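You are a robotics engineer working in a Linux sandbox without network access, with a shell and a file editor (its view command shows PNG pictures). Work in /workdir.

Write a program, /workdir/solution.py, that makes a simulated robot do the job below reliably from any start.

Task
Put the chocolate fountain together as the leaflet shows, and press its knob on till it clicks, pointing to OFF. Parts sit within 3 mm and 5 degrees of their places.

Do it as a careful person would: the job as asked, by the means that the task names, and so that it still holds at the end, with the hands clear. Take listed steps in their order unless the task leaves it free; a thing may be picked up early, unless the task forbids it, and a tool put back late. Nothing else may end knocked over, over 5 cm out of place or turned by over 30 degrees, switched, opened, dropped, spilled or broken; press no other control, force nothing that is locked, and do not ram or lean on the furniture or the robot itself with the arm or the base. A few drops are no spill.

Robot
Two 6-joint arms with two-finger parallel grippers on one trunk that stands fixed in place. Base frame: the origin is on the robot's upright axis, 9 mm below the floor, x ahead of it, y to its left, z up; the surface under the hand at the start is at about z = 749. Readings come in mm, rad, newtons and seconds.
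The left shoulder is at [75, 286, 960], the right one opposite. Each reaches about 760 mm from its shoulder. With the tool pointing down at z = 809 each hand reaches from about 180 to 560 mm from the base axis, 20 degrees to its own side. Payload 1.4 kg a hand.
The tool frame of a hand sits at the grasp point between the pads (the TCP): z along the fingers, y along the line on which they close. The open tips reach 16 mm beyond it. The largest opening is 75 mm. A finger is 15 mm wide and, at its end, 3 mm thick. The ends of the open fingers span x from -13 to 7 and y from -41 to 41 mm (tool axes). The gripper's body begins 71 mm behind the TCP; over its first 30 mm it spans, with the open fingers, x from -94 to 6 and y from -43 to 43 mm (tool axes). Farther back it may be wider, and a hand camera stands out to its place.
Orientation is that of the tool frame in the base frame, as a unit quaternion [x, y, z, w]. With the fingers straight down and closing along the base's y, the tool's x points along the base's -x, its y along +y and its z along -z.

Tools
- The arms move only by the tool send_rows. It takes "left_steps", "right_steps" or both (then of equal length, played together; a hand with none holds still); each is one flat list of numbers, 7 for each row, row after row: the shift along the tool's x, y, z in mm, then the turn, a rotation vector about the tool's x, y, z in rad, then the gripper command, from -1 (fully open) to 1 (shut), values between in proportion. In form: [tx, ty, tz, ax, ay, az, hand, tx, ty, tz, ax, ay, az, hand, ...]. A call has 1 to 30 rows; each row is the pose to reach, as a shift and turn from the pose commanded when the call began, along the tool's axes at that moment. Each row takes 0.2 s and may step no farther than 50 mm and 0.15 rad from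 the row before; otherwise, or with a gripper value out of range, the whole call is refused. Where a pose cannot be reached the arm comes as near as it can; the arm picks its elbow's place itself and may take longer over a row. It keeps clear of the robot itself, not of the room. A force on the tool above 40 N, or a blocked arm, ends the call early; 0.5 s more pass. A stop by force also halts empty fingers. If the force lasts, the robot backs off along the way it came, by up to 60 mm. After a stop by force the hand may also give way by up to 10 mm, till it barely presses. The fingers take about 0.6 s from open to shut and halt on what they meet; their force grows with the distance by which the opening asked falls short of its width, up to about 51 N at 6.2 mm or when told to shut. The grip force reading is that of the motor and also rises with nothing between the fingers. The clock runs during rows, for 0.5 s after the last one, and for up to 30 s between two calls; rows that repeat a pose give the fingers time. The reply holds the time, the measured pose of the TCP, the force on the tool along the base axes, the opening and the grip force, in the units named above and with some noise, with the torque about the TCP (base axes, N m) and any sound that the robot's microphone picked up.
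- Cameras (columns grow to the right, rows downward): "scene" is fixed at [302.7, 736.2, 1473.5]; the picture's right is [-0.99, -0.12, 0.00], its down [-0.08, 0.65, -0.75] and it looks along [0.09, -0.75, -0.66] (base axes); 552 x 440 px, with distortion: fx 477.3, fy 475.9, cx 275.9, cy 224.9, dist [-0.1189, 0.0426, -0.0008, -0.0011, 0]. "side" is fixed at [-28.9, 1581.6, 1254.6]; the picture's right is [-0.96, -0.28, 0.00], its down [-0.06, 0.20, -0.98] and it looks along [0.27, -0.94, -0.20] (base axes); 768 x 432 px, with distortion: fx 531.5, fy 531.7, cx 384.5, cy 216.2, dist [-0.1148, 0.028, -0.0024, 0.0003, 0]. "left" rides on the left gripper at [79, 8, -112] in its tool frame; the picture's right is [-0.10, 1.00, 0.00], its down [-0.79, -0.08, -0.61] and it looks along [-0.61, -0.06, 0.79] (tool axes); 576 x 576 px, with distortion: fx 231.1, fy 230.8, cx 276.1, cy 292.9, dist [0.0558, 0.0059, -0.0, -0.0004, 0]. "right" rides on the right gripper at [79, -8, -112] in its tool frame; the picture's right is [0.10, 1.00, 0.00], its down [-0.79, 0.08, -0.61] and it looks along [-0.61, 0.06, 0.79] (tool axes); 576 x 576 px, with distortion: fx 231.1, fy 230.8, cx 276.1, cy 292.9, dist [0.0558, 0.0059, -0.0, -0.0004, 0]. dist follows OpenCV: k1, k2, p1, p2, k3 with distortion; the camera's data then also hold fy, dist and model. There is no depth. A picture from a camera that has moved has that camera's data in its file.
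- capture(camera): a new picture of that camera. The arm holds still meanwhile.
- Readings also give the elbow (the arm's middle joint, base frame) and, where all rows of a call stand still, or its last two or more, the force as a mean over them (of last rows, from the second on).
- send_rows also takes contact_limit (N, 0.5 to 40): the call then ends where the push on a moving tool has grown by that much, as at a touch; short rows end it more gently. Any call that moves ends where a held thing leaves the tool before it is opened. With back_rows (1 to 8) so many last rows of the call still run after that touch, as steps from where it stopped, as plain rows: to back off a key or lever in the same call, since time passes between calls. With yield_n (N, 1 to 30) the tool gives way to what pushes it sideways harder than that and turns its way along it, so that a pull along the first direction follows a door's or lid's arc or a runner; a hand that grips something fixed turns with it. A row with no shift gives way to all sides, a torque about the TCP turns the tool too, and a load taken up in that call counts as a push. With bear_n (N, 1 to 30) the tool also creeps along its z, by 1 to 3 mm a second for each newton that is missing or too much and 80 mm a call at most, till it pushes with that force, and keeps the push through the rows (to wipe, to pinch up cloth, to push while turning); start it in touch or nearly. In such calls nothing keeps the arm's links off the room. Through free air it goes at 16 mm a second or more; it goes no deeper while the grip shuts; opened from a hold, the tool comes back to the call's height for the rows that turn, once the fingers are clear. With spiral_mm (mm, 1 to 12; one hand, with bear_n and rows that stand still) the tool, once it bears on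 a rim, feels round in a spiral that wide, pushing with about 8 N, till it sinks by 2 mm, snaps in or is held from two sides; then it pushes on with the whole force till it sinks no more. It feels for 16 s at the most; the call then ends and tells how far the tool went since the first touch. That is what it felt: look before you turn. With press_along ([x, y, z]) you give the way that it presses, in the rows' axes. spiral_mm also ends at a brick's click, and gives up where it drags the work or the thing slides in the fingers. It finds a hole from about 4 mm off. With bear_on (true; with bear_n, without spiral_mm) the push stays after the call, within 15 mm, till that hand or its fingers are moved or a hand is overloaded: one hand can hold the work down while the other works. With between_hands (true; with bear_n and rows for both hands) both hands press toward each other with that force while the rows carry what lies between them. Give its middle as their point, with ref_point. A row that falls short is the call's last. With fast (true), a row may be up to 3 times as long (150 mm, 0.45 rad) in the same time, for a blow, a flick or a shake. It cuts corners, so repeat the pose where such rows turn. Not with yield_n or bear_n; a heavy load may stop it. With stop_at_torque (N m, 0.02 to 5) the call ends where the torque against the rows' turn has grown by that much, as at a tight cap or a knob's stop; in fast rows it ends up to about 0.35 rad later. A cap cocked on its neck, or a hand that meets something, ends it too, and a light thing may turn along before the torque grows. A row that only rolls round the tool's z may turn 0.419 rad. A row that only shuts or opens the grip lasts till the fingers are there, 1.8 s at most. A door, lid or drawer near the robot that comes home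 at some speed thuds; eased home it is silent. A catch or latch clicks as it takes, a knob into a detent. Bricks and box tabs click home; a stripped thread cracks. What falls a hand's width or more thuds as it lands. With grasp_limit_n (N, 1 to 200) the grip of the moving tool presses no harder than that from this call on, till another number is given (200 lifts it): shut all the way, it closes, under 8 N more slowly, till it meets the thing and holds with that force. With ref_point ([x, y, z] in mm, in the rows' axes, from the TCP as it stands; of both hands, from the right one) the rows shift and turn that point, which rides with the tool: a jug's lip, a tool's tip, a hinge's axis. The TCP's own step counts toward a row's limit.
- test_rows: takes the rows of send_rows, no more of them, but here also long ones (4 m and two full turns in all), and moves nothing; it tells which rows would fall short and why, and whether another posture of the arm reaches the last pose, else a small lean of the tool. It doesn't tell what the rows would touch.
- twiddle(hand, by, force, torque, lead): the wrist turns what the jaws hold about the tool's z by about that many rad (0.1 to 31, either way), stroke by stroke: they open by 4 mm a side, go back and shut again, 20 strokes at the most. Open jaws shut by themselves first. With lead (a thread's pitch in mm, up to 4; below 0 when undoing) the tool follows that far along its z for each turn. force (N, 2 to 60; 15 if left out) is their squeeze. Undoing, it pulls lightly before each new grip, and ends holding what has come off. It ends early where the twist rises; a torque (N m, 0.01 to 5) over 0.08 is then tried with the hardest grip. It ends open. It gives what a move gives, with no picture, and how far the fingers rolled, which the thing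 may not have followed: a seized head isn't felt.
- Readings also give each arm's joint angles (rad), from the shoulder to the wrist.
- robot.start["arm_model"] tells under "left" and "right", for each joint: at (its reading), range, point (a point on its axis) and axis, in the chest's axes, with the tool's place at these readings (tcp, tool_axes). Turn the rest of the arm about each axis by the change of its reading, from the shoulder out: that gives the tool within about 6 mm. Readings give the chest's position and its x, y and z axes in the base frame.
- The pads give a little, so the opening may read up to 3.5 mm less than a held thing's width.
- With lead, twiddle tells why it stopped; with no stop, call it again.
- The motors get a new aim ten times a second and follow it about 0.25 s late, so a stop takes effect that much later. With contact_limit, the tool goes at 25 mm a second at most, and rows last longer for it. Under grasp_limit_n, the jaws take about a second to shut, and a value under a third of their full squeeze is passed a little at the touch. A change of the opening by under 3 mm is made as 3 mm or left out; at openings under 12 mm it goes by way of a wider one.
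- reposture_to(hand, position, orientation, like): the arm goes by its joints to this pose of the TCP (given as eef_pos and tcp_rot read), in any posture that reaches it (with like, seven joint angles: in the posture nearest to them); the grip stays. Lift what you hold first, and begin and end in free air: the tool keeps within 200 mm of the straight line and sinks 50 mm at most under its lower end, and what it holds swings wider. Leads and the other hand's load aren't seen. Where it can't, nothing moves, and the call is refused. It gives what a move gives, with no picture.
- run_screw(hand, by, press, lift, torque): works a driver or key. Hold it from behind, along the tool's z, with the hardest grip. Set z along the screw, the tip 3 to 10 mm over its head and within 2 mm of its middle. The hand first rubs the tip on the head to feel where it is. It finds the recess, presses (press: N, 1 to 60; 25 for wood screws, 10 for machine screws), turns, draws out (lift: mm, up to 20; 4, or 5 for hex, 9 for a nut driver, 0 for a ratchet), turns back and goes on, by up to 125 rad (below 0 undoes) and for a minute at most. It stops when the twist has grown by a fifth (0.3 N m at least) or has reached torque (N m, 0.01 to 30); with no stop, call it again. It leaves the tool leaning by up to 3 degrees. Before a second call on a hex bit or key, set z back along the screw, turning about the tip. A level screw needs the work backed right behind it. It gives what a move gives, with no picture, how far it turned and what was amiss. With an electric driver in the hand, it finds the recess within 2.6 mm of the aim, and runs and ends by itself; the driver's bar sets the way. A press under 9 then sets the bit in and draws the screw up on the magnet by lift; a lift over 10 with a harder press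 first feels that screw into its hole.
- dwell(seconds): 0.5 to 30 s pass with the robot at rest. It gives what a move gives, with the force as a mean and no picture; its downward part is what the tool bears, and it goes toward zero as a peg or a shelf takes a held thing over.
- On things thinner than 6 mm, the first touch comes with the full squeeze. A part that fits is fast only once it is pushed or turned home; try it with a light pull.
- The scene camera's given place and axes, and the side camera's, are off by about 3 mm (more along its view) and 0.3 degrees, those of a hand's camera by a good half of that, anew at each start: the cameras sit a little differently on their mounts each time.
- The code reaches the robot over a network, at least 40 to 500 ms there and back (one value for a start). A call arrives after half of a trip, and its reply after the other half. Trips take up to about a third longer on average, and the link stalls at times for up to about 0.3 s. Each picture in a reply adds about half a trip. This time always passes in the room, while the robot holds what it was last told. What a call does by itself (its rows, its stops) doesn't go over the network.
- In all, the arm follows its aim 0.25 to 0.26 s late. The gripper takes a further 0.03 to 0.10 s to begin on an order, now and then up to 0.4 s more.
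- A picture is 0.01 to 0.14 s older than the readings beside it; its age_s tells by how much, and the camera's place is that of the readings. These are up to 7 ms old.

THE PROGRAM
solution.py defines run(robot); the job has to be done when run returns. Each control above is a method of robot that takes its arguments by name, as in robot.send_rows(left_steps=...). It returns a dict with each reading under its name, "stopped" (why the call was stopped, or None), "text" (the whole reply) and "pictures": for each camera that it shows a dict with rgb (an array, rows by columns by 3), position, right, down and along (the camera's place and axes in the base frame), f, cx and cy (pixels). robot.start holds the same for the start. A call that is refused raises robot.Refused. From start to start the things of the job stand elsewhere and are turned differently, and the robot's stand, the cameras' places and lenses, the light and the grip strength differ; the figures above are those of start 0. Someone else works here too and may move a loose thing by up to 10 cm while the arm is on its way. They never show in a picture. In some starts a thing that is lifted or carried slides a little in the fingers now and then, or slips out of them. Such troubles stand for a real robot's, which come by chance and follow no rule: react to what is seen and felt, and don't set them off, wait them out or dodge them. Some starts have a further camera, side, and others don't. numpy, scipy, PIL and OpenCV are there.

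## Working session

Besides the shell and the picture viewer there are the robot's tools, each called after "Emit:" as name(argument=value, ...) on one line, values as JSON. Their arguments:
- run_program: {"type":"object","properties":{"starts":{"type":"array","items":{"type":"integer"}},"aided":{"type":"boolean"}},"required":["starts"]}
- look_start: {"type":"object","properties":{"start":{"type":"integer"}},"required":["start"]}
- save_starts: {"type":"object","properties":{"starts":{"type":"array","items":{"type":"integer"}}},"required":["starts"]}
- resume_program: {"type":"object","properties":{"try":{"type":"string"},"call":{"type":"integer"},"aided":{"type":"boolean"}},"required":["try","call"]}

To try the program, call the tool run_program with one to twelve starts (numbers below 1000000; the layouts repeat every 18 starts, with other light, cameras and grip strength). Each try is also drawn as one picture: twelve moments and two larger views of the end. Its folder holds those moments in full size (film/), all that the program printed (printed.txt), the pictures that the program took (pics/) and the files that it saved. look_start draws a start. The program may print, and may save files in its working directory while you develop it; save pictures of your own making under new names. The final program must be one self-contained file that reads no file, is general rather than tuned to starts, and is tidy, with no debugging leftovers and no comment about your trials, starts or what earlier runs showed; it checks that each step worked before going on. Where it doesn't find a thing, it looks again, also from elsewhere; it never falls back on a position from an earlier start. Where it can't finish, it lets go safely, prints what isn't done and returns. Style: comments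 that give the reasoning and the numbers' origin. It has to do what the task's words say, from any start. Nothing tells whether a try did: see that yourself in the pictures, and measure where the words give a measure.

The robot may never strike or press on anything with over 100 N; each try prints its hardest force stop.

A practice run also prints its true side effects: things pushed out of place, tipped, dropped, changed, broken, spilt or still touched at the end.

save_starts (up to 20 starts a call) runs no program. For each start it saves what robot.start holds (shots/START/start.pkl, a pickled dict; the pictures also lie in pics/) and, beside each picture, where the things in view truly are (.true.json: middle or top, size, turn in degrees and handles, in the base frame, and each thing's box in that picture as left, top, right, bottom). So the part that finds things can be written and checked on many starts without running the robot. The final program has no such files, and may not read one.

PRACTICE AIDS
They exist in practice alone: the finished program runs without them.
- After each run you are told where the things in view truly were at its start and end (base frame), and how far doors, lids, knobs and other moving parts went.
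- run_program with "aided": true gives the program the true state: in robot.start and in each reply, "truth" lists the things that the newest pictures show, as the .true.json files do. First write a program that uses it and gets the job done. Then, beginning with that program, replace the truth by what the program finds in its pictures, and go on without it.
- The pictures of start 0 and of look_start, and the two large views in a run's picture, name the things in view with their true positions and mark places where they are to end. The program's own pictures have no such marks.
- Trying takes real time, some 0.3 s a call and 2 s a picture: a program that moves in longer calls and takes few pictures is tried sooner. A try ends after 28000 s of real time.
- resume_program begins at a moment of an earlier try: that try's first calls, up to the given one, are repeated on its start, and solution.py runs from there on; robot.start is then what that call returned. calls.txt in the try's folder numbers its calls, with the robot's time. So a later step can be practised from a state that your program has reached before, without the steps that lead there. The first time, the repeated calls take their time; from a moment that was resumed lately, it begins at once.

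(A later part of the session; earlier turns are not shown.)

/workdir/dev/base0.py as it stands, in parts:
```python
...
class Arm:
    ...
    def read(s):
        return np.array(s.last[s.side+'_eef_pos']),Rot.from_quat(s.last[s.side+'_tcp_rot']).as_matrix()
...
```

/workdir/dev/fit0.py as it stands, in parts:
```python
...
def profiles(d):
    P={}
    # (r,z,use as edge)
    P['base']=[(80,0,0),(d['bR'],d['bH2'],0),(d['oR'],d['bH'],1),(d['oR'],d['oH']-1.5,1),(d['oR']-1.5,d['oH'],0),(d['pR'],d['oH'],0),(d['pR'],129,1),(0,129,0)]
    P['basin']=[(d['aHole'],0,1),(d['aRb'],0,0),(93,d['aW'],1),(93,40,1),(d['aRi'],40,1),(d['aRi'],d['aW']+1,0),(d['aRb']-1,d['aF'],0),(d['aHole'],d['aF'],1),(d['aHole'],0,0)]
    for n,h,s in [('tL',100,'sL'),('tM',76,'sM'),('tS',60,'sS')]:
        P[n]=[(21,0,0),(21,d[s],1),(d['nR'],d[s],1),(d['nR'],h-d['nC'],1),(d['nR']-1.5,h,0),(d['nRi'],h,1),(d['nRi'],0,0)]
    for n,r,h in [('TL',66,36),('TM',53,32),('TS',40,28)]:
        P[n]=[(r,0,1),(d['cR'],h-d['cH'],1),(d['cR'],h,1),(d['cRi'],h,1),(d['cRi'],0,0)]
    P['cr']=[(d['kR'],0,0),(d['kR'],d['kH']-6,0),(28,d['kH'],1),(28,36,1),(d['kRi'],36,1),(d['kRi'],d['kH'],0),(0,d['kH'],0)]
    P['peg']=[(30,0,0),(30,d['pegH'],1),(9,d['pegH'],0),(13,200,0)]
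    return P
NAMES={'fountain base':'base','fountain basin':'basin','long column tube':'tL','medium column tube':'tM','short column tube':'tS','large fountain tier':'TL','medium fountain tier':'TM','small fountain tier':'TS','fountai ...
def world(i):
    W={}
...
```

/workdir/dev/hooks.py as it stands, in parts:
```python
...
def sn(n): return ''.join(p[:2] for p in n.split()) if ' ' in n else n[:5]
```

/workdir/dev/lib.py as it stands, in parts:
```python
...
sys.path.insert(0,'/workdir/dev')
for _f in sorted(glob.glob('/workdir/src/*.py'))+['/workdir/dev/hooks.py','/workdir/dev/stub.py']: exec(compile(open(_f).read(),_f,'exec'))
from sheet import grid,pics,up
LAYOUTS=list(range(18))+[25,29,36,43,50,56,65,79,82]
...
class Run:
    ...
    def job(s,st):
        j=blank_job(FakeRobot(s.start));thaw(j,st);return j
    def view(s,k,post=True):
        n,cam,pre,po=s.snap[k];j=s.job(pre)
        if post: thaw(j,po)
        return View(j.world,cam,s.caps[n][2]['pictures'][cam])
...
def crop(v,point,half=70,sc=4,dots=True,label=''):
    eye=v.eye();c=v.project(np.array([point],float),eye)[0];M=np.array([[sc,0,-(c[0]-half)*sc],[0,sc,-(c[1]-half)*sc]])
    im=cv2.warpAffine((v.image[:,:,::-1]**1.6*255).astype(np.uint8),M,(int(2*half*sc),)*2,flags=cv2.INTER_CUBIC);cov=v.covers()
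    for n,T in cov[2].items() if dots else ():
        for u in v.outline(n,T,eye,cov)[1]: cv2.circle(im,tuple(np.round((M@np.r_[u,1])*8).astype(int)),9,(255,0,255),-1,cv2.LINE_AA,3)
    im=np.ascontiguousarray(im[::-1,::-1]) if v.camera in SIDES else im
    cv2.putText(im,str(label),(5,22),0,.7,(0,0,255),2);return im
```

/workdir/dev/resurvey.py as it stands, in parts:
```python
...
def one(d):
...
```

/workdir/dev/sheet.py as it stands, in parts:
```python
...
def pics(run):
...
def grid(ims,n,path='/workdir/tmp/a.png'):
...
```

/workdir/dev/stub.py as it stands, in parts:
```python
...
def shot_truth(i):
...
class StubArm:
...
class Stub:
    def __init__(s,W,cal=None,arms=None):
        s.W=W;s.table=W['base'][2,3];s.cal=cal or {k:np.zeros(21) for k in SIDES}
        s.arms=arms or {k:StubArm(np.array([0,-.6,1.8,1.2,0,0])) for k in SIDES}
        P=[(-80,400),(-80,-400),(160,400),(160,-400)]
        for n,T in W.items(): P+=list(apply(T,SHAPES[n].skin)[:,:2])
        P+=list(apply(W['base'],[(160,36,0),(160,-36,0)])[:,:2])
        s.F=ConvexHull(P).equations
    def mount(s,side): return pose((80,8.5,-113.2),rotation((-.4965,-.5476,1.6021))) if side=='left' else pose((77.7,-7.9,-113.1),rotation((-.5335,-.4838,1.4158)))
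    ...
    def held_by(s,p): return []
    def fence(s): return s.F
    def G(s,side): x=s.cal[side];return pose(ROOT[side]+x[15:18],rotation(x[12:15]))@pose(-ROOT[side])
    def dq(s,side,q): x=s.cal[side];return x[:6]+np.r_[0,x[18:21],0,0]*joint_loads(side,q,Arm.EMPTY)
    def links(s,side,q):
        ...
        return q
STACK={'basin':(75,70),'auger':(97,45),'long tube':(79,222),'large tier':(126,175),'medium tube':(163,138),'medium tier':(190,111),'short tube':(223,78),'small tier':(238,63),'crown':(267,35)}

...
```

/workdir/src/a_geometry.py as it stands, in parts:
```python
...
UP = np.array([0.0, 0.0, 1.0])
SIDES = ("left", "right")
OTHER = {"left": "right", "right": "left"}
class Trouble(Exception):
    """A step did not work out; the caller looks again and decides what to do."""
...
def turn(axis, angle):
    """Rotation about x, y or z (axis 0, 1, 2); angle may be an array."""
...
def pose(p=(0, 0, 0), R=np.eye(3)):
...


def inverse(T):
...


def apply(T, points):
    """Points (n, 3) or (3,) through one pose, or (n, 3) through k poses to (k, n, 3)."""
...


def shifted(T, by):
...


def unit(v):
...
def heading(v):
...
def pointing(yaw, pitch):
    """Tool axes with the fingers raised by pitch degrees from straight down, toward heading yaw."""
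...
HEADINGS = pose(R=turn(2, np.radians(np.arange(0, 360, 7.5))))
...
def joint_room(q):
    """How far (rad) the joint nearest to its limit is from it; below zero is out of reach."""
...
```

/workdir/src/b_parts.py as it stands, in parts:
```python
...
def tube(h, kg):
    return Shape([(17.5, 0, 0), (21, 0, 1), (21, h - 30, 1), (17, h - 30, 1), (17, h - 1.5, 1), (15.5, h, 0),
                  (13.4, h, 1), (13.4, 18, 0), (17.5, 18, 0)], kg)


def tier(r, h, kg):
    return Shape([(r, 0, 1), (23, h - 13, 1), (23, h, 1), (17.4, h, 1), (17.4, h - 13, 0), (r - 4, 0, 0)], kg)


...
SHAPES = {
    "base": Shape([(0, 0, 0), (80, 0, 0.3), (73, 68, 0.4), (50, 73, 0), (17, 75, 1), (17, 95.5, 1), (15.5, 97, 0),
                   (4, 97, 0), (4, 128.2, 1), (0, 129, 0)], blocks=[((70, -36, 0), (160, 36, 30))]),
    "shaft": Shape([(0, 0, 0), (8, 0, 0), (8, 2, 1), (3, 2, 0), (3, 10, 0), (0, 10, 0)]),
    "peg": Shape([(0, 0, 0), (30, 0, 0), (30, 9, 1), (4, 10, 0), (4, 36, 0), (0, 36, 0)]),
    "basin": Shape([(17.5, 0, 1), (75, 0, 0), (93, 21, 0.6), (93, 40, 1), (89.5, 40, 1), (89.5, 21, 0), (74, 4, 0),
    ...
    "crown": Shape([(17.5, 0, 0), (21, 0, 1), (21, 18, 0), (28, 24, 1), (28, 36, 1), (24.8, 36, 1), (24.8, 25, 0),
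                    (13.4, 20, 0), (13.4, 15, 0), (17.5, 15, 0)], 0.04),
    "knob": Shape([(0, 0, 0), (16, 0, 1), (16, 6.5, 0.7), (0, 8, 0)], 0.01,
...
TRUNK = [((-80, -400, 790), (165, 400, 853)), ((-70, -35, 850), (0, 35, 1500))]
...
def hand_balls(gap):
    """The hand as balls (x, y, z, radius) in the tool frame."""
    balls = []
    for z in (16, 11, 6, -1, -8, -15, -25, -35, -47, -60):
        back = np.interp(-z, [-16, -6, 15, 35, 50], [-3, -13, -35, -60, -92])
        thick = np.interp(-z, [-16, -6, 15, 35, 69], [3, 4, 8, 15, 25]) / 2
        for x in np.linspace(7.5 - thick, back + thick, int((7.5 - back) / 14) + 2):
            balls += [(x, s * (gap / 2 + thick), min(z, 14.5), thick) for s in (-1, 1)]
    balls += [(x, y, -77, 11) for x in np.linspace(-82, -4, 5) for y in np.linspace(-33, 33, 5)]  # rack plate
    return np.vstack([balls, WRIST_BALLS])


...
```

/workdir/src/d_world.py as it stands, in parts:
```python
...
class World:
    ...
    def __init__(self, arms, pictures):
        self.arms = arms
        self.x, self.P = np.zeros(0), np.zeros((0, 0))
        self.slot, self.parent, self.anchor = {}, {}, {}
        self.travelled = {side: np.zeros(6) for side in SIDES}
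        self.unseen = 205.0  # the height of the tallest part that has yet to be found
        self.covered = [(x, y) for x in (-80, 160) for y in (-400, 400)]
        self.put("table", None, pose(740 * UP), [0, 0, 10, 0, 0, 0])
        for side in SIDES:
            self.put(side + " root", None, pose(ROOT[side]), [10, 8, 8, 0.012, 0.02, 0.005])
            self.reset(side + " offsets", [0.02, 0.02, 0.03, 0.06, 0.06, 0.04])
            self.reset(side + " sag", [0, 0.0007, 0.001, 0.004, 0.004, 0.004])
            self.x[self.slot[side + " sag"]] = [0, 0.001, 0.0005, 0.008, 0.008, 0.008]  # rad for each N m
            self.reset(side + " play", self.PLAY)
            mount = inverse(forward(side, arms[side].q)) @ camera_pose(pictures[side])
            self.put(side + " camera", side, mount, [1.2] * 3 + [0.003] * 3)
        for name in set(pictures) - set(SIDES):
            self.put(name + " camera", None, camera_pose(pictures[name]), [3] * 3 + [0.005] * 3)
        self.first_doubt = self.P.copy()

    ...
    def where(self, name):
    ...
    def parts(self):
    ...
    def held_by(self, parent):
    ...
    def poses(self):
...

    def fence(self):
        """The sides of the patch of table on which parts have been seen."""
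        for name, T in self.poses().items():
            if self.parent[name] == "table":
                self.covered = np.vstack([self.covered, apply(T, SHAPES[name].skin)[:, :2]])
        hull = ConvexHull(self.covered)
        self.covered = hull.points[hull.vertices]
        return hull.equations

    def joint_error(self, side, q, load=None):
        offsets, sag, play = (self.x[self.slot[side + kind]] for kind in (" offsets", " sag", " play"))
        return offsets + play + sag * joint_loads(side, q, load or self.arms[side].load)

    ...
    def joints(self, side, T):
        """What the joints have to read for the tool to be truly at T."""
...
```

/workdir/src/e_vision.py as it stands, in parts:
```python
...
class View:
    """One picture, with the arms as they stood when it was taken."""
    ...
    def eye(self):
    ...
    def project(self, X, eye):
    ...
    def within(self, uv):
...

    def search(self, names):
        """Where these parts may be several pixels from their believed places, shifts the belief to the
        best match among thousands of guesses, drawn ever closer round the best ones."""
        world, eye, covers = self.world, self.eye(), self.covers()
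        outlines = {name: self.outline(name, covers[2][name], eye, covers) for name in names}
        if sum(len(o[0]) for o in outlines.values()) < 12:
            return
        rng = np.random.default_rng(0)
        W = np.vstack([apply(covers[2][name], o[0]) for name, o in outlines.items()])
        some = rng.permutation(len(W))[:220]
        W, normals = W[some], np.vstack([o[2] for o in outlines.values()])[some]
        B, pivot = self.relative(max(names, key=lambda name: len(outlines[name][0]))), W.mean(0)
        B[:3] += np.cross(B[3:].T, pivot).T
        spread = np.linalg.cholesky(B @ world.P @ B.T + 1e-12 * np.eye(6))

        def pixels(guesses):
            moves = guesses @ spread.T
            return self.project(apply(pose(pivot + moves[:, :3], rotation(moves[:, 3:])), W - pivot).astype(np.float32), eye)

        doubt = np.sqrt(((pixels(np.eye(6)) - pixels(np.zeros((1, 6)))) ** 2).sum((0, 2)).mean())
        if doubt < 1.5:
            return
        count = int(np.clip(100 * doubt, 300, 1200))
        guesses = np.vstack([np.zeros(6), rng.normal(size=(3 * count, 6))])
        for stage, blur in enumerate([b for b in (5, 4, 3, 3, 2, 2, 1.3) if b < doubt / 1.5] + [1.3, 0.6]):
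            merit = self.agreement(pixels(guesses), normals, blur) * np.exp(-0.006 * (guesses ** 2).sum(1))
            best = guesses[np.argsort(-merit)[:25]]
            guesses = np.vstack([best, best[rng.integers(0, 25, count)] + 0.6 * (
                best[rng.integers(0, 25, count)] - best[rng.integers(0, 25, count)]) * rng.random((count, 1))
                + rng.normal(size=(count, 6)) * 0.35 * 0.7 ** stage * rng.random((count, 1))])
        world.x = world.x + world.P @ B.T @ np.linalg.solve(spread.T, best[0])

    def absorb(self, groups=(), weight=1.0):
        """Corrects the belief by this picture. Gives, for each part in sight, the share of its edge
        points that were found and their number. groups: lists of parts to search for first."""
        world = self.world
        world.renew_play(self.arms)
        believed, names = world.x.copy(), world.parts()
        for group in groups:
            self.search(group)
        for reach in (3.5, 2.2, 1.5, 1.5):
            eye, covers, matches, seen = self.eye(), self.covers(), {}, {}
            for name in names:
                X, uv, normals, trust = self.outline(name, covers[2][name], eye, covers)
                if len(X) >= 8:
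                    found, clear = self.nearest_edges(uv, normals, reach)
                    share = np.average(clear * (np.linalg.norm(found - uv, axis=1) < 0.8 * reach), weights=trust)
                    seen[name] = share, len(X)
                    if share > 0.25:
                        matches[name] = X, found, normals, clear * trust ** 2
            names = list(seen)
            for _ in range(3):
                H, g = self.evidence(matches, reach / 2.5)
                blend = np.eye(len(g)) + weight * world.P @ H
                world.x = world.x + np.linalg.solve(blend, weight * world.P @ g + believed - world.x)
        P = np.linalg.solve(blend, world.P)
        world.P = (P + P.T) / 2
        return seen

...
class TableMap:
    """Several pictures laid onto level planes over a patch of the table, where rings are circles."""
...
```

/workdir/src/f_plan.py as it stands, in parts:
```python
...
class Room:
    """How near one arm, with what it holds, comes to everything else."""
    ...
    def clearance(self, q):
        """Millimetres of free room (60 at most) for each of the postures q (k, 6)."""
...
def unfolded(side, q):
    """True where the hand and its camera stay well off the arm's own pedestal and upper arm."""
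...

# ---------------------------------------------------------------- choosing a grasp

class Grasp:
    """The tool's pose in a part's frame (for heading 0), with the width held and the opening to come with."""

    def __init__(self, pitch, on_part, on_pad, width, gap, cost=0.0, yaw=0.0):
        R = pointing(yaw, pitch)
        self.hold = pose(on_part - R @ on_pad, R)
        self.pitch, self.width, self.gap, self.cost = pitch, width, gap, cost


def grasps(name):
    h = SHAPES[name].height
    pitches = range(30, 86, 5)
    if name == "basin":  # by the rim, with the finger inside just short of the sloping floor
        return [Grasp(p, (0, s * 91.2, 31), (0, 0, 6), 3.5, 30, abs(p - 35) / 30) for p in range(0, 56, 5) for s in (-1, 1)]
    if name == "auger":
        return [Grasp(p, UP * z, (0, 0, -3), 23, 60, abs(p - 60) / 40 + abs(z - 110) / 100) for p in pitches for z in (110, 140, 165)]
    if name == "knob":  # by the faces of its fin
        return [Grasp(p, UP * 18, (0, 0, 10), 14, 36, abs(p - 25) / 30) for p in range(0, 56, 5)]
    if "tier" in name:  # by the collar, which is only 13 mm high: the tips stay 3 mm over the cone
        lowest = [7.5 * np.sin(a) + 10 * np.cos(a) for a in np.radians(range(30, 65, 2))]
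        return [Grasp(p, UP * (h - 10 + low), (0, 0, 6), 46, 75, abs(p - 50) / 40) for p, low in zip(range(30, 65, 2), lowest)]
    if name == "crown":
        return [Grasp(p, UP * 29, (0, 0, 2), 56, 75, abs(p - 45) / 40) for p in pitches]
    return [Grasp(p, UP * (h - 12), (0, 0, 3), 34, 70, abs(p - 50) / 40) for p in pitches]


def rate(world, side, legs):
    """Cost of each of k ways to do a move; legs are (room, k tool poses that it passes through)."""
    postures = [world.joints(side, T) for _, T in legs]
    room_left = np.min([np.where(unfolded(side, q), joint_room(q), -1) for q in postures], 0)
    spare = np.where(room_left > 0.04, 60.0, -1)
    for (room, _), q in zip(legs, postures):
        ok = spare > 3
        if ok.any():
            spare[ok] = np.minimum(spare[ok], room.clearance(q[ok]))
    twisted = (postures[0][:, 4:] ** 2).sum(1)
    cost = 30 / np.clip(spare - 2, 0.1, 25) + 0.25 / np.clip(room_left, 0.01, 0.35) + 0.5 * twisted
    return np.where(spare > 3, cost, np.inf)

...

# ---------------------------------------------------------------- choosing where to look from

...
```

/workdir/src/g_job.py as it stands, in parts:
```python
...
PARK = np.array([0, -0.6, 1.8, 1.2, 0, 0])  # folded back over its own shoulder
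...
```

```bash
cd /workdir && cat > tmp/r1.py <<'E'
__name__='x'
exec(open('/workdir/dev/resurvey.py').read())
_a=View.absorb
def a(s,*x,**k):
    e0=s.eye();t=time.time();r=_a(s,*x,**k);e=s.eye()
    if s.camera==sys.argv[2]: print(s.camera,np.round(e[:3,3]),'moved',(e-e0)[:3,3],' '.join(f'{sn(n)}:{a*100:.0f}/{b}' for n,(a,b) in r.items()),f'{time.time()-t:.1f}s')
    return r
View.absorb=a
_find=TableMap.find
def _f(self,names,*a,**k):
    t=time.time();r=list(_find(self,names,*a,**k));print('      find',' '.join(f'{sn(n)}:{s:.2f}@{T[0,3]:.0f},{T[1,3]:.0f}' for s,n,T in r),f'{time.time()-t:.1f}s');return r
TableMap.find=_f
print(one(sys.argv[1]))
E
OMP_NUM_THREADS=1 OPENBLAS_NUM_THREADS=1 python3 tmp/r1.py 017_start1 left | head -16
```

```text
      find base:0.63@514,-225 basin:0.23@268,-499 0.9s
left [ 360.   86. 1044.] moved [ 1.5 -6.8  5.3] base:71/166 shaft:100/11 0.3s
left [ 222.  200. 1143.] moved [-5.3 -2.  -1.1] base:73/112 shaft:80/10 0.1s
left [ 353.   90. 1098.] moved [-0.4  0.1 -0.7] base:72/103 0.1s
      find basin:0.72@367,45 base:0.69@517,-232 meti:0.66@444,-473 smti:0.62@578,56 lati:0.58@272,-526 7.4s
left [ 344.   82. 1044.] moved [-7.8 -3.1  0.1] base:70/163 shaft:100/11 lati:81/58 meti:74/53 0.5s
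left [ 212.  195. 1139.] moved [-0.5 -2.2 -2. ] base:75/112 shaft:80/10 basin:99/186 lati:68/51 smti:92/53 0.2s
left [ 345.   86. 1097.] moved [-0.9  0.5 -0.5] base:74/103 basin:100/18 smti:90/71 0.1s
      find knob:0.70@298,-180 crown:0.68@445,-361 shtu:0.66@360,-357 lotu:0.63@524,-47 peg:0.61@572,-394 metu:0.55@569,-547 7.2s
left [ 204.  198. 1137.] moved [-8.6  3.1 -1.7] base:12/115 shaft:16/10 basin:3/187 auger:13/27 lotu:8/30 lati:15/20 metu:31/39 smti:3/53 crown:30/43 knob:36/39 0.4s
left [ 330.   84. 1036.] moved [-0.8 -0.3 -0.2] base:8/162 shaft:5/11 auger:0/38 lotu:13/72 lati:30/60 metu:25/43 meti:7/49 shtu:11/47 crown:14/55 knob:10/45 0.2s
left [ 331.   89. 1094.] moved [0.3 0.3 0. ] base:6/129 shaft:4/11 peg:9/8 basin:0/50 auger:5/41 lotu:2/64 metu:21/29 smti:1/71 crown:5/22 0.2s
      find meti:0.63@443,-472 lati:0.56@272,-523 base:0.46@517,-233 basin:0.43@368,45 smti:0.29@451,-357 7.2s
left [ 328.   97. 1025.] moved [ -2.3  12.6 -10.8] base:11/159 shaft:27/11 basin:1/45 lati:53/59 meti:20/48 0.2s
left [ 201.  206. 1134.] moved [-0.2 -0.6 -0. ] base:7/108 shaft:10/10 basin:7/187 lati:20/10 0.2s
left [ 330.   98. 1084.] moved [-0. -0.  0.] base:12/121 basin:4/62 0.2s
```

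```bash
cd /workdir && python3 - <<'E'
p='src/e_vision.py';s=open(p).read()
s=s.replace('''    def search(self, names):
        """Where these parts may be several pixels from their believed places, shifts the belief to the
        best match among thousands of guesses, drawn ever closer round the best ones."""''','''    def search(self, names, P):
        """Where these parts may be several pixels from their believed places, shifts the belief to the
        best match among thousands of guesses, drawn ever closer round the best ones.
        P is the doubt to draw from; what is left of it once they are pinned down is given back."""''')
s=s.replace('''< 12:
            return
''','''< 12:
            return P
''').replace("spread = np.linalg.cholesky(B @ world.P @ B.T + 1e-12 * np.eye(6))","spread = np.linalg.cholesky(B @ P @ B.T + 1e-12 * np.eye(6))").replace('''        if doubt < 1.5:
            return
''','''        if doubt < 1.5:
            return P
''').replace('''        world.x = world.x + world.P @ B.T @ np.linalg.solve(spread.T, best[0])
''','''        gain = np.linalg.solve(spread, B @ P).T
        world.x = world.x + gain @ best[0]
        return P - 0.999 * gain @ gain.T
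''').replace('''        believed, names = world.x.copy(), world.parts()
        for group in groups:
            self.search(group)
''','''        believed, names, P = world.x.copy(), world.parts(), world.P
        for group in groups:
            P = self.search(group, P)
''').replace('''                    if share > 0.25:
                        matches[name] = X, found, normals, clear * trust ** 2''','''                    if share > 0.25:  # clutter gives up to about 0.3, a true match 0.5 and more
                        matches[name] = X, found, normals, clear * trust ** 2 * min(4 * share - 1, 1)''')
open(p,'w').write(s)
E
sed -i '1i import os;os.environ["OMP_NUM_THREADS"]=os.environ["OPENBLAS_NUM_THREADS"]="1"' dev/lib.py
python3 dev/resurvey.py '017*'
cat > tmp/r2.py <<'E'
exec(open('/workdir/dev/lib.py').read())
R=Run('017_start0');j=R.job(R.state[273]);w=j.world;n='large tier';room=Room(w,'left');q=j.arms['left'].q
np.set_printoptions(precision=2)
print(q,j.arms['right'].q,w.where('left'),room.clearance(q[None]))
for d in([0,0,30],[0,0,60],[0,0,100],[0,0,150],[30,0,30],[60,0,60]):
    Q=w.joints('left',shifted(w.where('left'),d));print(d,Q,room.clearance(Q[None]))
E
python3 tmp/r2.py
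```

```text
017_start0 off [ 3.4 -4.9 -0.2] scale 0.1 turn -3.2 resid 0.6 yaw -0.3 2.4 shares 82 84 82 81 85 83 83 88 75 84 56s
017_start1 off [-1.6 -1.9 -0.6] scale 2.5 turn -1.8 resid 0.9 yaw -0.6 -0.6 shares 77 82 78 79 80 71 83 73 81 77 56s
017_start2 off [-5.46185271 -4.40166079  0.96601945] scale 0.8 turn 3.9 resid 0.9 yaw 0.2 -3.8 shares 82 77 76 68 74 78 75 78 82 82 58s
[-1.22  1.13  0.99  0.05  0.24  0.08] [ 0.  -0.6  1.8  1.2 -0.   0. ] [[  -0.07    0.99    0.09  243.4 ]
 [   0.51    0.11   -0.85 -356.04]
 [  -0.86   -0.01   -0.52  833.2 ]
 [   0.      0.      0.      1.  ]] [12.]
[0, 0, 30] [-1.22  1.08  0.95  0.13  0.24  0.08] [13.13]
[0, 0, 60] [-1.22  1.05  0.89  0.22  0.24  0.08] [-7.23]
[0, 0, 100] [-1.22  1.03  0.77  0.37  0.24  0.09] [-36.5]
[0, 0, 150] [-1.22  1.1   0.43  0.64  0.24  0.09] [-50.61]
[30, 0, 30] [-1.17  1.14  0.83  0.2   0.28  0.11] [8.66]
[60, 0, 60] [-1.12  1.23  0.53  0.42  0.32  0.14] [2.46]
```

```bash
cd /workdir && sed -i 's/^PARK = .*/PARK = np.array([0, -0.7, 1.4, 1.1, 0, 0])  # folded back, high over its own shoulder/' src/g_job.py && cat > tmp/r3.py <<'E'
exec(open('/workdir/dev/lib.py').read())
C=[]
for r in('017_start1','017_start2'):
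    R=Run(r)
    for k in range(10,len(R.snap)):
        v=R.view(k);o=OTHER[v.camera];T=v.world.where(o);e=v.eye();E=apply(inverse(T),e[:3,3]);P=apply(T,[(-40,0,-35),(-90,0,-60),(0,0,10)])
        if np.linalg.norm(E)<330 and v.within(v.project(P,e)).all(): C.append((r,k,E,v.arms[o].gap))
keep=[]
for c in C:
    if all(unit(c[2])@unit(d[2])<0.96 for d in keep): keep.append(c)
ims=[]
for r,k,E,g in keep[:8]:
    if not R.d.endswith(r): R=Run(r)
    v=R.view(k);print(r,k,E,g);ims.append(crop(v,apply(v.world.where(OTHER[v.camera]),(-35,0,-35)),100,2,False,k))
grid(ims,3)
E
python3 tmp/r3.py
```

```text
017_start1 14 [112.8 254.2 -22.3] 3.5
017_start1 25 [ 15.  267.4 -43.2] 22.6
017_start1 49 [ 112.4  228.2 -133.4] 44.9
017_start1 73 [-60.1 268.6 -96.5] 44.9
017_start2 36 [ -26.4 -270.6   15.7] 33.2
017_start2 53 [-74.7 274.7  24. ] 75.0
017_start2 82 [-101.1 -266.5  -48.6] 33.0
```

View /workdir/tmp/a.png

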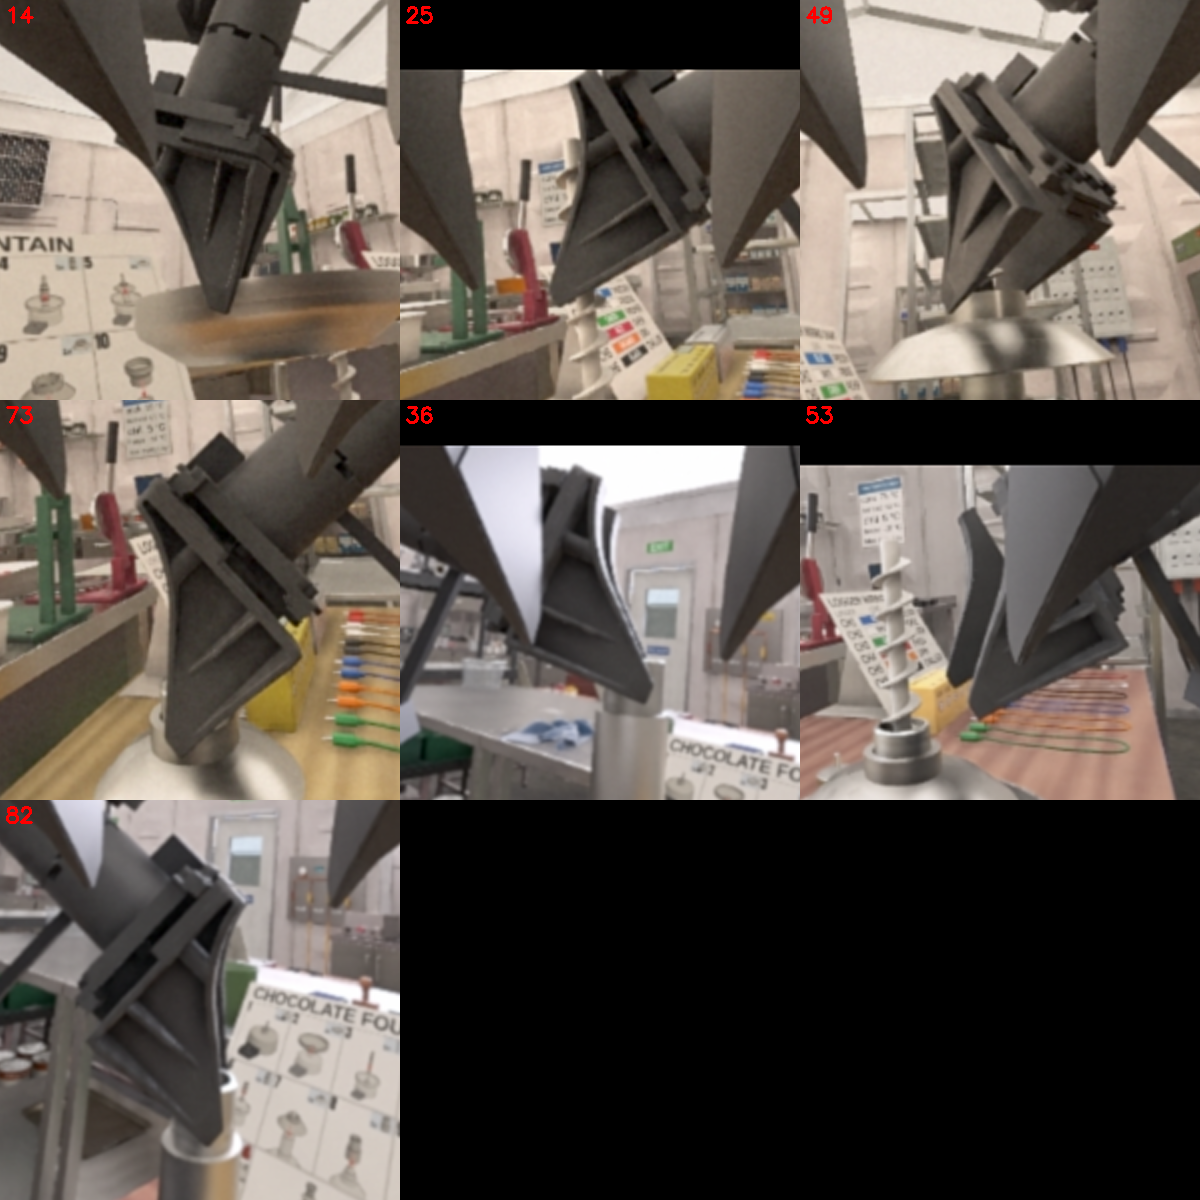

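```bash
cd /workdir && python3 - <<'E'
p='src/b_parts.py';s=open(p).read()
s=s.replace('''        thick = np.interp(-z, [-16, -6, 15, 35, 69], [3, 4, 8, 15, 25]) / 2
        for x in np.linspace(7.5 - thick, back + thick, int((7.5 - back) / 14) + 2):
            balls += [(x, s * (gap / 2 + thick), min(z, 14.5), thick) for s in (-1, 1)]
''','''        rib = np.interp(-z, [-16, -6, 15, 35, 69], [3, 4, 8, 15, 25]) / 2
        edge = np.interp(-z, [-16, 25, 60], [3, 7, 16]) / 2  # a finger thins toward its slanted edge
        for x, r in np.linspace((7.5 - rib, rib), (back + edge, edge), int((7.5 - back) / 14) + 2):
            balls += [(x, s * (gap / 2 + r), min(z, 14.5), r) for s in (-1, 1)]
''')
open(p,'w').write(s)
p='dev/stub.py';s=open(p).read()
s=s.replace("'large tier':(126,175),'medium tube':(163,138),'medium tier':(190,111),'short tube':(223,78),'small tier':(238,63),'crown':(267,35)","'large tier':(129,175),'medium tube':(165,138),'medium tier':(195,109),'short tube':(227,77),'small tier':(245,59),'crown':(273,31)")
open(p,'w').write(s)
E
cat > tmp/pk.py <<'E'
exec(open('/workdir/dev/lib.py').read())
def G(p,x,floor,w,gap,yaw):
    a=np.radians(p);low=max(5.5*np.sin(a),-5.5*np.sin(a))+5*np.cos(a)
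    return Grasp(p,np.array([x,0,floor+low]),(2,0,11),w,gap,yaw=yaw)
for i in LAYOUTS:
    W=shot_truth(i);dz=733-W['base'][2,3];W={n:shifted(T,dz*UP) for n,T in W.items()};w=Stub(W)
    for A in w.arms.values(): A.q=PARK
    for n in STACK: W[n]=shifted(W['base'],STACK[n][0]*UP)
    seat=W['base']@pose((124,0,32),turn(2,np.pi));k=W.pop('knob');out=[]
    fam={'A':[(G(p,x,10,12,20,0),(p,x)) for p in range(10,66,5) for x in(0,-7)],
         'B':[(G(p,x,10,12,20,np.pi),(p,x)) for p in range(-50,5,5) for x in(0,-7)],
         'C':[(G(p,0,10,30,36,y),(p,round(np.degrees(y)))) for p in range(-50,66,5) for y in(np.pi/2,-np.pi/2)],
         'D':[(G(p,0,1,32,38,y),(p,round(np.degrees(y)))) for p in range(-40,56,5) for y in np.radians(np.arange(-180,180,15))]}
    for f,g in fam.items():
        best=(-99,)
        for side in SIDES:
            T=np.array([seat@a.hold for a,_ in g]);room=Room(w,side,g[0][0].gap,without=['base','shaft'])
            q=w.joints(side,T);q2=w.joints(side,shifted(T,12*UP));c=np.minimum(room.clearance(q),room.clearance(q2));c[(joint_room(q)<.06)|~unfolded(side,q)]=-99
            best=max(best,(round(c.max()),side[0],g[c.argmax()][1]))
        out.append(f'{f}{best}'.replace("'",'').replace(' ',''))
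    print(i,seat[:2,3].round(),round(np.degrees(heading(seat[:,0]))),*out,'knob',k[:2,3],round(np.degrees(heading(k[:,0]))))
E
python3 tmp/pk.py
```

```text
0 [275. -67.] -5 A(-2,r,(25,-7)) B(-7,r,(-15,0)) C(3,r,(65,90)) D(19,r,(-35,120)) knob [253.  42.] 19
1 [ 396. -211.] -9 A(36,r,(55,-7)) B(-99,r,(-50,0)) C(5,r,(-50,-90)) D(34,r,(-30,150)) knob [ 300. -178.] 94
2 [501.  11.] -171 A(-99,r,(10,0)) B(-99,r,(-50,0)) C(5,r,(-50,90)) D(25,l,(-40,-120)) knob [ 294. -187.] 23
3 [288. 121.] 12 A(-2,r,(25,-7)) B(2,l,(-15,0)) C(3,r,(65,90)) D(25,l,(-40,-120)) knob [244. -22.] -144
4 [ 336. -126.] -5 A(8,r,(65,0)) B(-99,r,(-50,0)) C(5,r,(-50,-90)) D(34,r,(-30,150)) knob [ 243. -109.] 25
5 [ 600. -109.] -178 A(-99,r,(10,0)) B(-99,r,(-50,0)) C(-99,r,(-50,90)) D(-10,r,(40,-135)) knob [ 362. -196.] -176
6 [358. 202.] 34 A(34,r,(55,-7)) B(43,l,(-30,-7)) C(5,r,(-50,-90)) D(34,l,(-30,-180)) knob [406.  24.] -69
7 [365.   7.] 4 A(26,r,(50,0)) B(-99,r,(-50,0)) C(3,r,(65,90)) D(34,r,(-30,150)) knob [481. 156.] 29
8 [ 371. -103.] -16 A(29,r,(50,-7)) B(43,r,(-35,-7)) C(3,r,(65,90)) D(34,r,(-30,150)) knob [307. 101.] 156
9 [621. 107.] -167 A(-99,r,(10,0)) B(-99,r,(-50,0)) C(4,l,(-45,-90)) D(2,l,(-40,-90)) knob [307.  44.] -112
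10 [290.   1.] -3 A(-2,r,(25,-7)) B(2,r,(-15,0)) C(3,r,(65,90)) D(25,r,(-40,120)) knob [204.  -6.] 43
11 [325. -36.] -15 A(5,r,(65,0)) B(22,r,(-25,0)) C(5,l,(-50,90)) D(34,r,(-30,150)) knob [254.  29.] 58
12 [ 328. -164.] -8 A(5,r,(65,0)) B(-99,r,(-50,0)) C(5,r,(-50,90)) D(34,r,(-30,150)) knob [ 252. -174.] -115
13 [ 608. -231.] 169 A(-99,r,(10,0)) B(-99,r,(-50,0)) C(5,r,(-50,90)) D(2,r,(-40,90)) knob [621. -78.] -66
14 [281. -27.] 4 A(-2,r,(25,-7)) B(-2,l,(-10,-7)) C(3,r,(65,90)) D(22,l,(-35,-120)) knob [ 467. -142.] -163
15 [ 310. -213.] 8 A(-2,r,(25,-7)) B(-99,r,(-50,0)) C(5,r,(-50,90)) D(25,r,(-40,-120)) knob [ 231. -139.] -6
16 [570. -26.] 179 A(-99,r,(10,0)) B(-99,r,(-50,0)) C(5,r,(-50,90)) D(2,r,(-40,90)) knob [266. -16.] 50
17 [385.  98.] 11 A(36,r,(55,-7)) B(-99,r,(-50,0)) C(3,r,(65,90)) D(34,r,(-30,150)) knob [375. -55.] -134
25 [ 459. -140.] 49 A(36,r,(55,-7)) B(-99,r,(-50,0)) C(5,r,(-50,90)) D(34,r,(-30,-150)) knob [435.  48.] 74
29 [342.  62.] -15 A(12,r,(65,0)) B(36,r,(-25,0)) C(5,l,(-50,90)) D(34,r,(-30,-180)) knob [271. 127.] 58
36 [334.  28.] -5 A(7,r,(65,0)) B(28,r,(-25,0)) C(5,l,(-50,90)) D(34,r,(-30,150)) knob [312. 137.] 19
43 [308.  -0.] 49 A(17,r,(45,0)) B(33,l,(-25,0)) C(5,r,(-50,-90)) D(34,l,(-30,-150)) knob [283. 187.] 74
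50 [322.  30.] 4 A(2,r,(25,-7)) B(7,l,(-35,0)) C(3,r,(65,90)) D(31,l,(-25,-150)) knob [508. -85.] -163
56 [550.  21.] -171 A(-99,r,(10,0)) B(-99,r,(-50,0)) C(5,r,(-50,90)) D(14,l,(-40,-105)) knob [ 343. -177.] 23
65 [400. 103.] -15 A(36,r,(55,-7)) B(43,r,(-30,-7)) C(5,l,(-50,90)) D(34,r,(-30,-180)) knob [329. 168.] 58
79 [306. -32.] 4 A(-2,r,(25,-7)) B(9,l,(-15,-7)) C(3,r,(65,90)) D(27,l,(-35,-135)) knob [422. 118.] 29
82 [343.  48.] -3 A(12,r,(65,0)) B(36,r,(-25,0)) C(5,l,(-50,90)) D(34,r,(-30,150)) knob [257.  41.] 43
```

```bash
cd /workdir && python3 - <<'E'
p='src/f_plan.py';s=open(p).read()
a=s.index('# ---------------------------------------------------------------- choosing a grasp');b=s.index('# ---------------------------------------------------------------- choosing where to look')
s=s[:a]+'''# ---------------------------------------------------------------- choosing a grasp

BACK_OFF = pose((0, 0, -55))


class Grasp:
    """The tool's pose in a part's frame, with the width held and the opening to come with."""

    def __init__(self, pitch, on_part, on_pad, width, gap, cost=0.0, yaw=0.0):
        R = pointing(np.radians(yaw), pitch)
        self.hold = pose(on_part - R @ on_pad, R)
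        self.pitch, self.yaw, self.width, self.gap, self.cost = pitch, yaw, width, gap, cost


def by_the_tips(pitch, floor, *rest):
    """A grasp that keeps the fingertips, which span x from -3 to 8, above a height on the part."""
    x = 2.5 + 5 * np.clip(pitch / 40, -1, 1)
    dip = max((corner - x) * np.sin(np.radians(pitch)) for corner in (-3, 8))
    return Grasp(pitch, (floor + dip) * UP, (x, 0, 16), *rest)


def grasps(name):
    h = SHAPES[name].height
    pitches = range(30, 86, 5)
    if name == "basin":  # by the rim, with the finger inside just short of the sloping floor
        return [Grasp(p, (0, s * 91.2, 31), (0, 0, 6), 3.5, 30, abs(p - 35) / 30) for p in range(0, 56, 5) for s in (-1, 1)]
    if name == "auger":
        return [Grasp(p, UP * z, (0, 0, -3), 23, 60, abs(p - 60) / 40 + abs(z - 110) / 100) for p in pitches for z in (110, 140, 165)]
    if name == "knob":  # best by the faces of its fin; its disc can be taken from any side
        return ([by_the_tips(p, 10, 12, 42, abs(p) / 80, yaw) for p in range(-45, 61, 5) for yaw in (0, 180)]
                + [by_the_tips(p, 10, 30, 42, 0.5, yaw) for p in range(-50, 66, 5) for yaw in (90, 270)]
                + [by_the_tips(p, 0.5, 32, 42, 1.2, yaw) for p in (-42, -35, -25, -10, 10, 30, 45, 58) for yaw in range(0, 360, 3)])
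    if "tier" in name:  # by the collar, which is only 13 mm high: the tips stay 3 mm over the cone
        lowest = [7.5 * np.sin(a) + 10 * np.cos(a) for a in np.radians(range(30, 65, 2))]
        return [Grasp(p, UP * (h - 10 + low), (0, 0, 6), 46, 75, abs(p - 50) / 40) for p, low in zip(range(30, 65, 2), lowest)]
    if name == "crown":
        return [Grasp(p, UP * 29, (0, 0, 2), 56, 75, abs(p - 45) / 40) for p in range(0, 86, 5)]
    return [Grasp(p, UP * (h - 12), (0, 0, 3), 34, 70, abs(p - 50) / 40) for p in range(0, 86, 5)]


def rate(world, name, T, rise):
    """What it costs to take a part at T, or to leave it there, with room to lift it by rise: for each
    arm and grasp the cost, and the spin about the part's axis that gives it."""
    options, spins = grasps(name), HEADINGS[:1] if name == "knob" else HEADINGS
    tools = (T @ spins @ np.array([grasp.hold for grasp in options])[:, None]).reshape(-1, 4, 4)
    costs = []
    for side in SIDES:
        room = Room(world, side, options[0].gap - 8 * (name == "knob"), without=[name])
        room.balls[:, 3] -= np.interp(room.balls[:, 2], [-30, 15], [0, 22])  # the tips are meant to come close
        postures = [world.joints(side, tools @ BACK_OFF)] + [world.joints(side, shifted(tools, h * UP)) for h in (rise, rise / 2, 0)]
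        room_left = np.min([np.where(unfolded(side, q), joint_room(q), -1) for q in postures], 0)
        spare = np.where(room_left > 0.04, 60.0, -99)
        for q in postures[::-1]:
            ok = spare > -4
            if ok.any():
                spare[ok] = np.minimum(spare[ok], room.clearance(q[ok]))
        # The hand's model is a little too fat, so it may overlap things by a hair, at a high price.
        cost = (np.interp(spare, [-4, 3, 8, 15, 25], [60, 12, 4, 1.2, 0], left=np.inf)
                + 0.25 / np.clip(room_left, 0.01, 0.35) + 0.5 * (postures[-1][:, 4:] ** 2).sum(1))
        costs.append(cost.reshape(len(options), -1) + [[grasp.cost / 2] for grasp in options])
    return np.min(costs, 2), spins[np.argmin(costs, 2)]


def best_move(name, source, target):
    """From the rates at both ends: (cost, arm, grasp, spin at the source, spin at the target)."""
    total = source[0] + target[0]
    i = np.unravel_index(total.argmin(), total.shape)
    return total[i], SIDES[i[0]], grasps(name)[i[1]], source[1][i], target[1][i]


def free_spots(world, name):
    """Places on the table with room round them for a part, the roomiest first and some way apart."""
    table = world.where("table")[2, 3]
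    X = np.array([(x, y, table) for x in range(240, 620, 15) for y in range(-600, 600, 15)])
    fence = world.fence()
    room = np.minimum(-(X[:, :2] @ world.patch().T[:2] + world.patch()[:, 2]).max(1) + 25, 130)
    for other, T in world.poses().items():
        if other != name:
            room = np.minimum(room, np.linalg.norm(X[:, None, :2] - apply(T, SHAPES[other].skin)[:, :2], axis=2).min(1))
    while room.max() > SHAPES[name].radius + 15:
        best = X[room.argmax()]
        room[np.linalg.norm(X - best, axis=1) < 70] = 0
        yield pose(best)


def plan_carry(world, name, seat, rise):
    """The next move for a part, and the spot on the table that it ends on, or None for its seat.

    Where no grasp serves well at both ends, the part is first set down where it can be taken anew.
    """
    source, target = rate(world, name, world.where(name), 55), rate(world, name, seat, rise)
    move, spot = best_move(name, source, target), None
    least = move[0]
    for place, spin in itertools.product(free_spots(world, name), HEADINGS[::8] if name == "knob" else HEADINGS[:1]):
        if least <= source[0].min() + target[0].min() + 12:
            break
        between = rate(world, name, place @ spin, 55)
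        there = best_move(name, source, between)
        cost = there[0] + best_move(name, between, target)[0] + 5
        if cost < least:
            least, move, spot = cost, there, place @ spin
    if np.isinf(least):
        raise Trouble(f"no grasp takes the {name} to its place")
    return move[1:], spot


'''+s[b:]
s=s.replace("    fence = world.fence()\n    room = np.min","    room = np.min")
open(p,'w').write(s)
p='src/d_world.py';s=open(p).read()
s=s.replace("        self.covered = [(x, y) for x in (-80, 160) for y in (-400, 400)]\n","        self.covered = np.zeros((0, 2))\n")
a=s.index('    def fence(self)');b=s.index('    def joint_error')
s=s[:a]+'''    def patch(self, more=np.zeros((0, 2))):
        """The sides of the patch of table on which parts have been seen."""
        for name in self.held_by("table"):
            self.covered = np.vstack([self.covered, apply(self.where(name), SHAPES[name].skin)[:, :2]])
            self.covered = self.covered[ConvexHull(self.covered).vertices]
        return ConvexHull(np.vstack([self.covered, more])).equations

    def fence(self):
        """The same with the robot's own plate taken in."""
        return self.patch(list(itertools.product(*np.transpose(TRUNK[0])[:2])))

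'''+s[b:]
open(p,'w').write(s)
p='dev/stub.py';s=open(p).read()
s=s.replace("s.F=ConvexHull(P).equations","s.F=ConvexHull(P).equations;s.F2=ConvexHull(P[4:]).equations").replace("    def fence(s): return s.F\n","    def fence(s): return s.F\n    def patch(s): return s.F2\n").replace("StubArm(np.array([0,-.6,1.8,1.2,0,0]))","StubArm(PARK)")
open(p,'w').write(s)
p='src/b_parts.py';s=open(p).read()
s=s.replace("(13.4, 18, 0), (17.5, 18, 0)","(13.4, 14, 0), (17.5, 14, 0)").replace("(17.4, h - 13, 0)","(17.4, h - 16, 0)").replace("(13.4, 15, 0), (17.5, 15, 0)","(13.4, 14, 0), (17.5, 14, 0)")
open(p,'w').write(s)
E
cat > tmp/pl.py <<'E'
exec(open('/workdir/dev/lib.py').read())
def one(i):
    w=Stub(shot_truth(i));out=[];t=time.time()
    for n in list(STACK)+['knob']:
        if n=='knob': seat=w.W['base']@pose((124,0,32),turn(2,np.pi));rise=14
        else: seat=shifted(w.W['base'],STACK[n][0]*UP);rise=STACK[n][1]
        try:
            for k in range(3):
                (side,g,a,b),spot=plan_carry(w,n,seat,rise)
                c=best_move(n,rate(w,n,w.W[n],55),rate(w,n,seat,rise) if spot is None else rate(w,n,spot,55))[0]
                if c>9 or k or spot is not None or n=='knob': out.append(f"{sn(n)}:{side[0]}{g.pitch}"+(f'w{g.width}y{g.yaw}' if n=='knob' else '')+f"/{c:.0f}"+('' if spot is None else f'>{spot[0,3]:.0f},{spot[1,3]:.0f}'))
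                if spot is None: break
                w.W[n]=spot
        except Trouble: out.append(sn(n)+':NONE')
        w.W[n]=seat
    return f"{i} {' '.join(out)} {time.time()-t:.0f}s"
from multiprocessing import Pool
with Pool(2) as p:
    for r in p.imap(one,[int(a) for a in sys.argv[1:]] or LAYOUTS): print(r)
E
python3 tmp/pl.py
```

```text
0 lati:r30/4>375,150 lati:l60/9 knob:l-10w32y234/12 17s
1 lati:r60/10 knob:r45w12y0/4 12s
2 lati:r60/10 knob:l20w30y270/2>465,195 knob:l-10w32y240/9 22s
3 knob:r-10w32y132/7 13s
4 lati:r40/16>315,120 lati:r60/9 knob:r0w30y270/4>270,-375 knob:r-25w32y159/6 20s
5 lati:r60/10 knob:NONE 73s
6 shtu:l50/15 knob:l40w12y0/5 11s
7 knob:l45w32y324/11 10s
8 lati:l60/11 knob:l-25w32y222/5 12s
9 knob:r0w12y180/1>315,-210 knob:l55w30y90/29 142s
10 lati:l60/9 shtu:r55/33 knob:r-5w12y0/3>285,-270 knob:r-25w32y117/7 15s
11 lati:r30/4>570,-210 lati:r60/9 knob:l-25w32y201/9 15s
12 lati:r60/10 metu:l60/41>345,15 metu:r50/2 knob:r10w12y180/3>300,-450 knob:r-25w32y147/6 17s
13 lati:r60/10 knob:r45w32y54/4>345,-480 knob:r-35w30y90/29 131s
14 knob:r-10w32y129/8 14s
15 lati:r60/10 knob:r-25w32y102/14 11s
16 lati:l60/9 knob:r-10w32y15/3>255,-195 knob:r-35w30y90/28 162s
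17 knob:r-10w32y135/7 11s
25 auger:NONE shtu:NONE knob:l-25w32y141/10 9s
29 lati:l60/9 knob:l-10w32y225/12 12s
36 knob:r-10w32y132/6 15s
43 lati:l60/9 knob:l-25w12y0/3>240,255 knob:r45w32y24/6 17s
50 knob:r45w32y255/5>360,255 knob:l-25w32y228/5 18s
56 lati:r60/9 knob:l25w30y270/3>330,165 knob:l-25w32y255/9 32s
65 knob:r45w12y0/3 11s
79 lati:l60/9 knob:r-25w32y129/7 13s
82 shtu:r65/60 knob:l-25w32y225/5 14s
```

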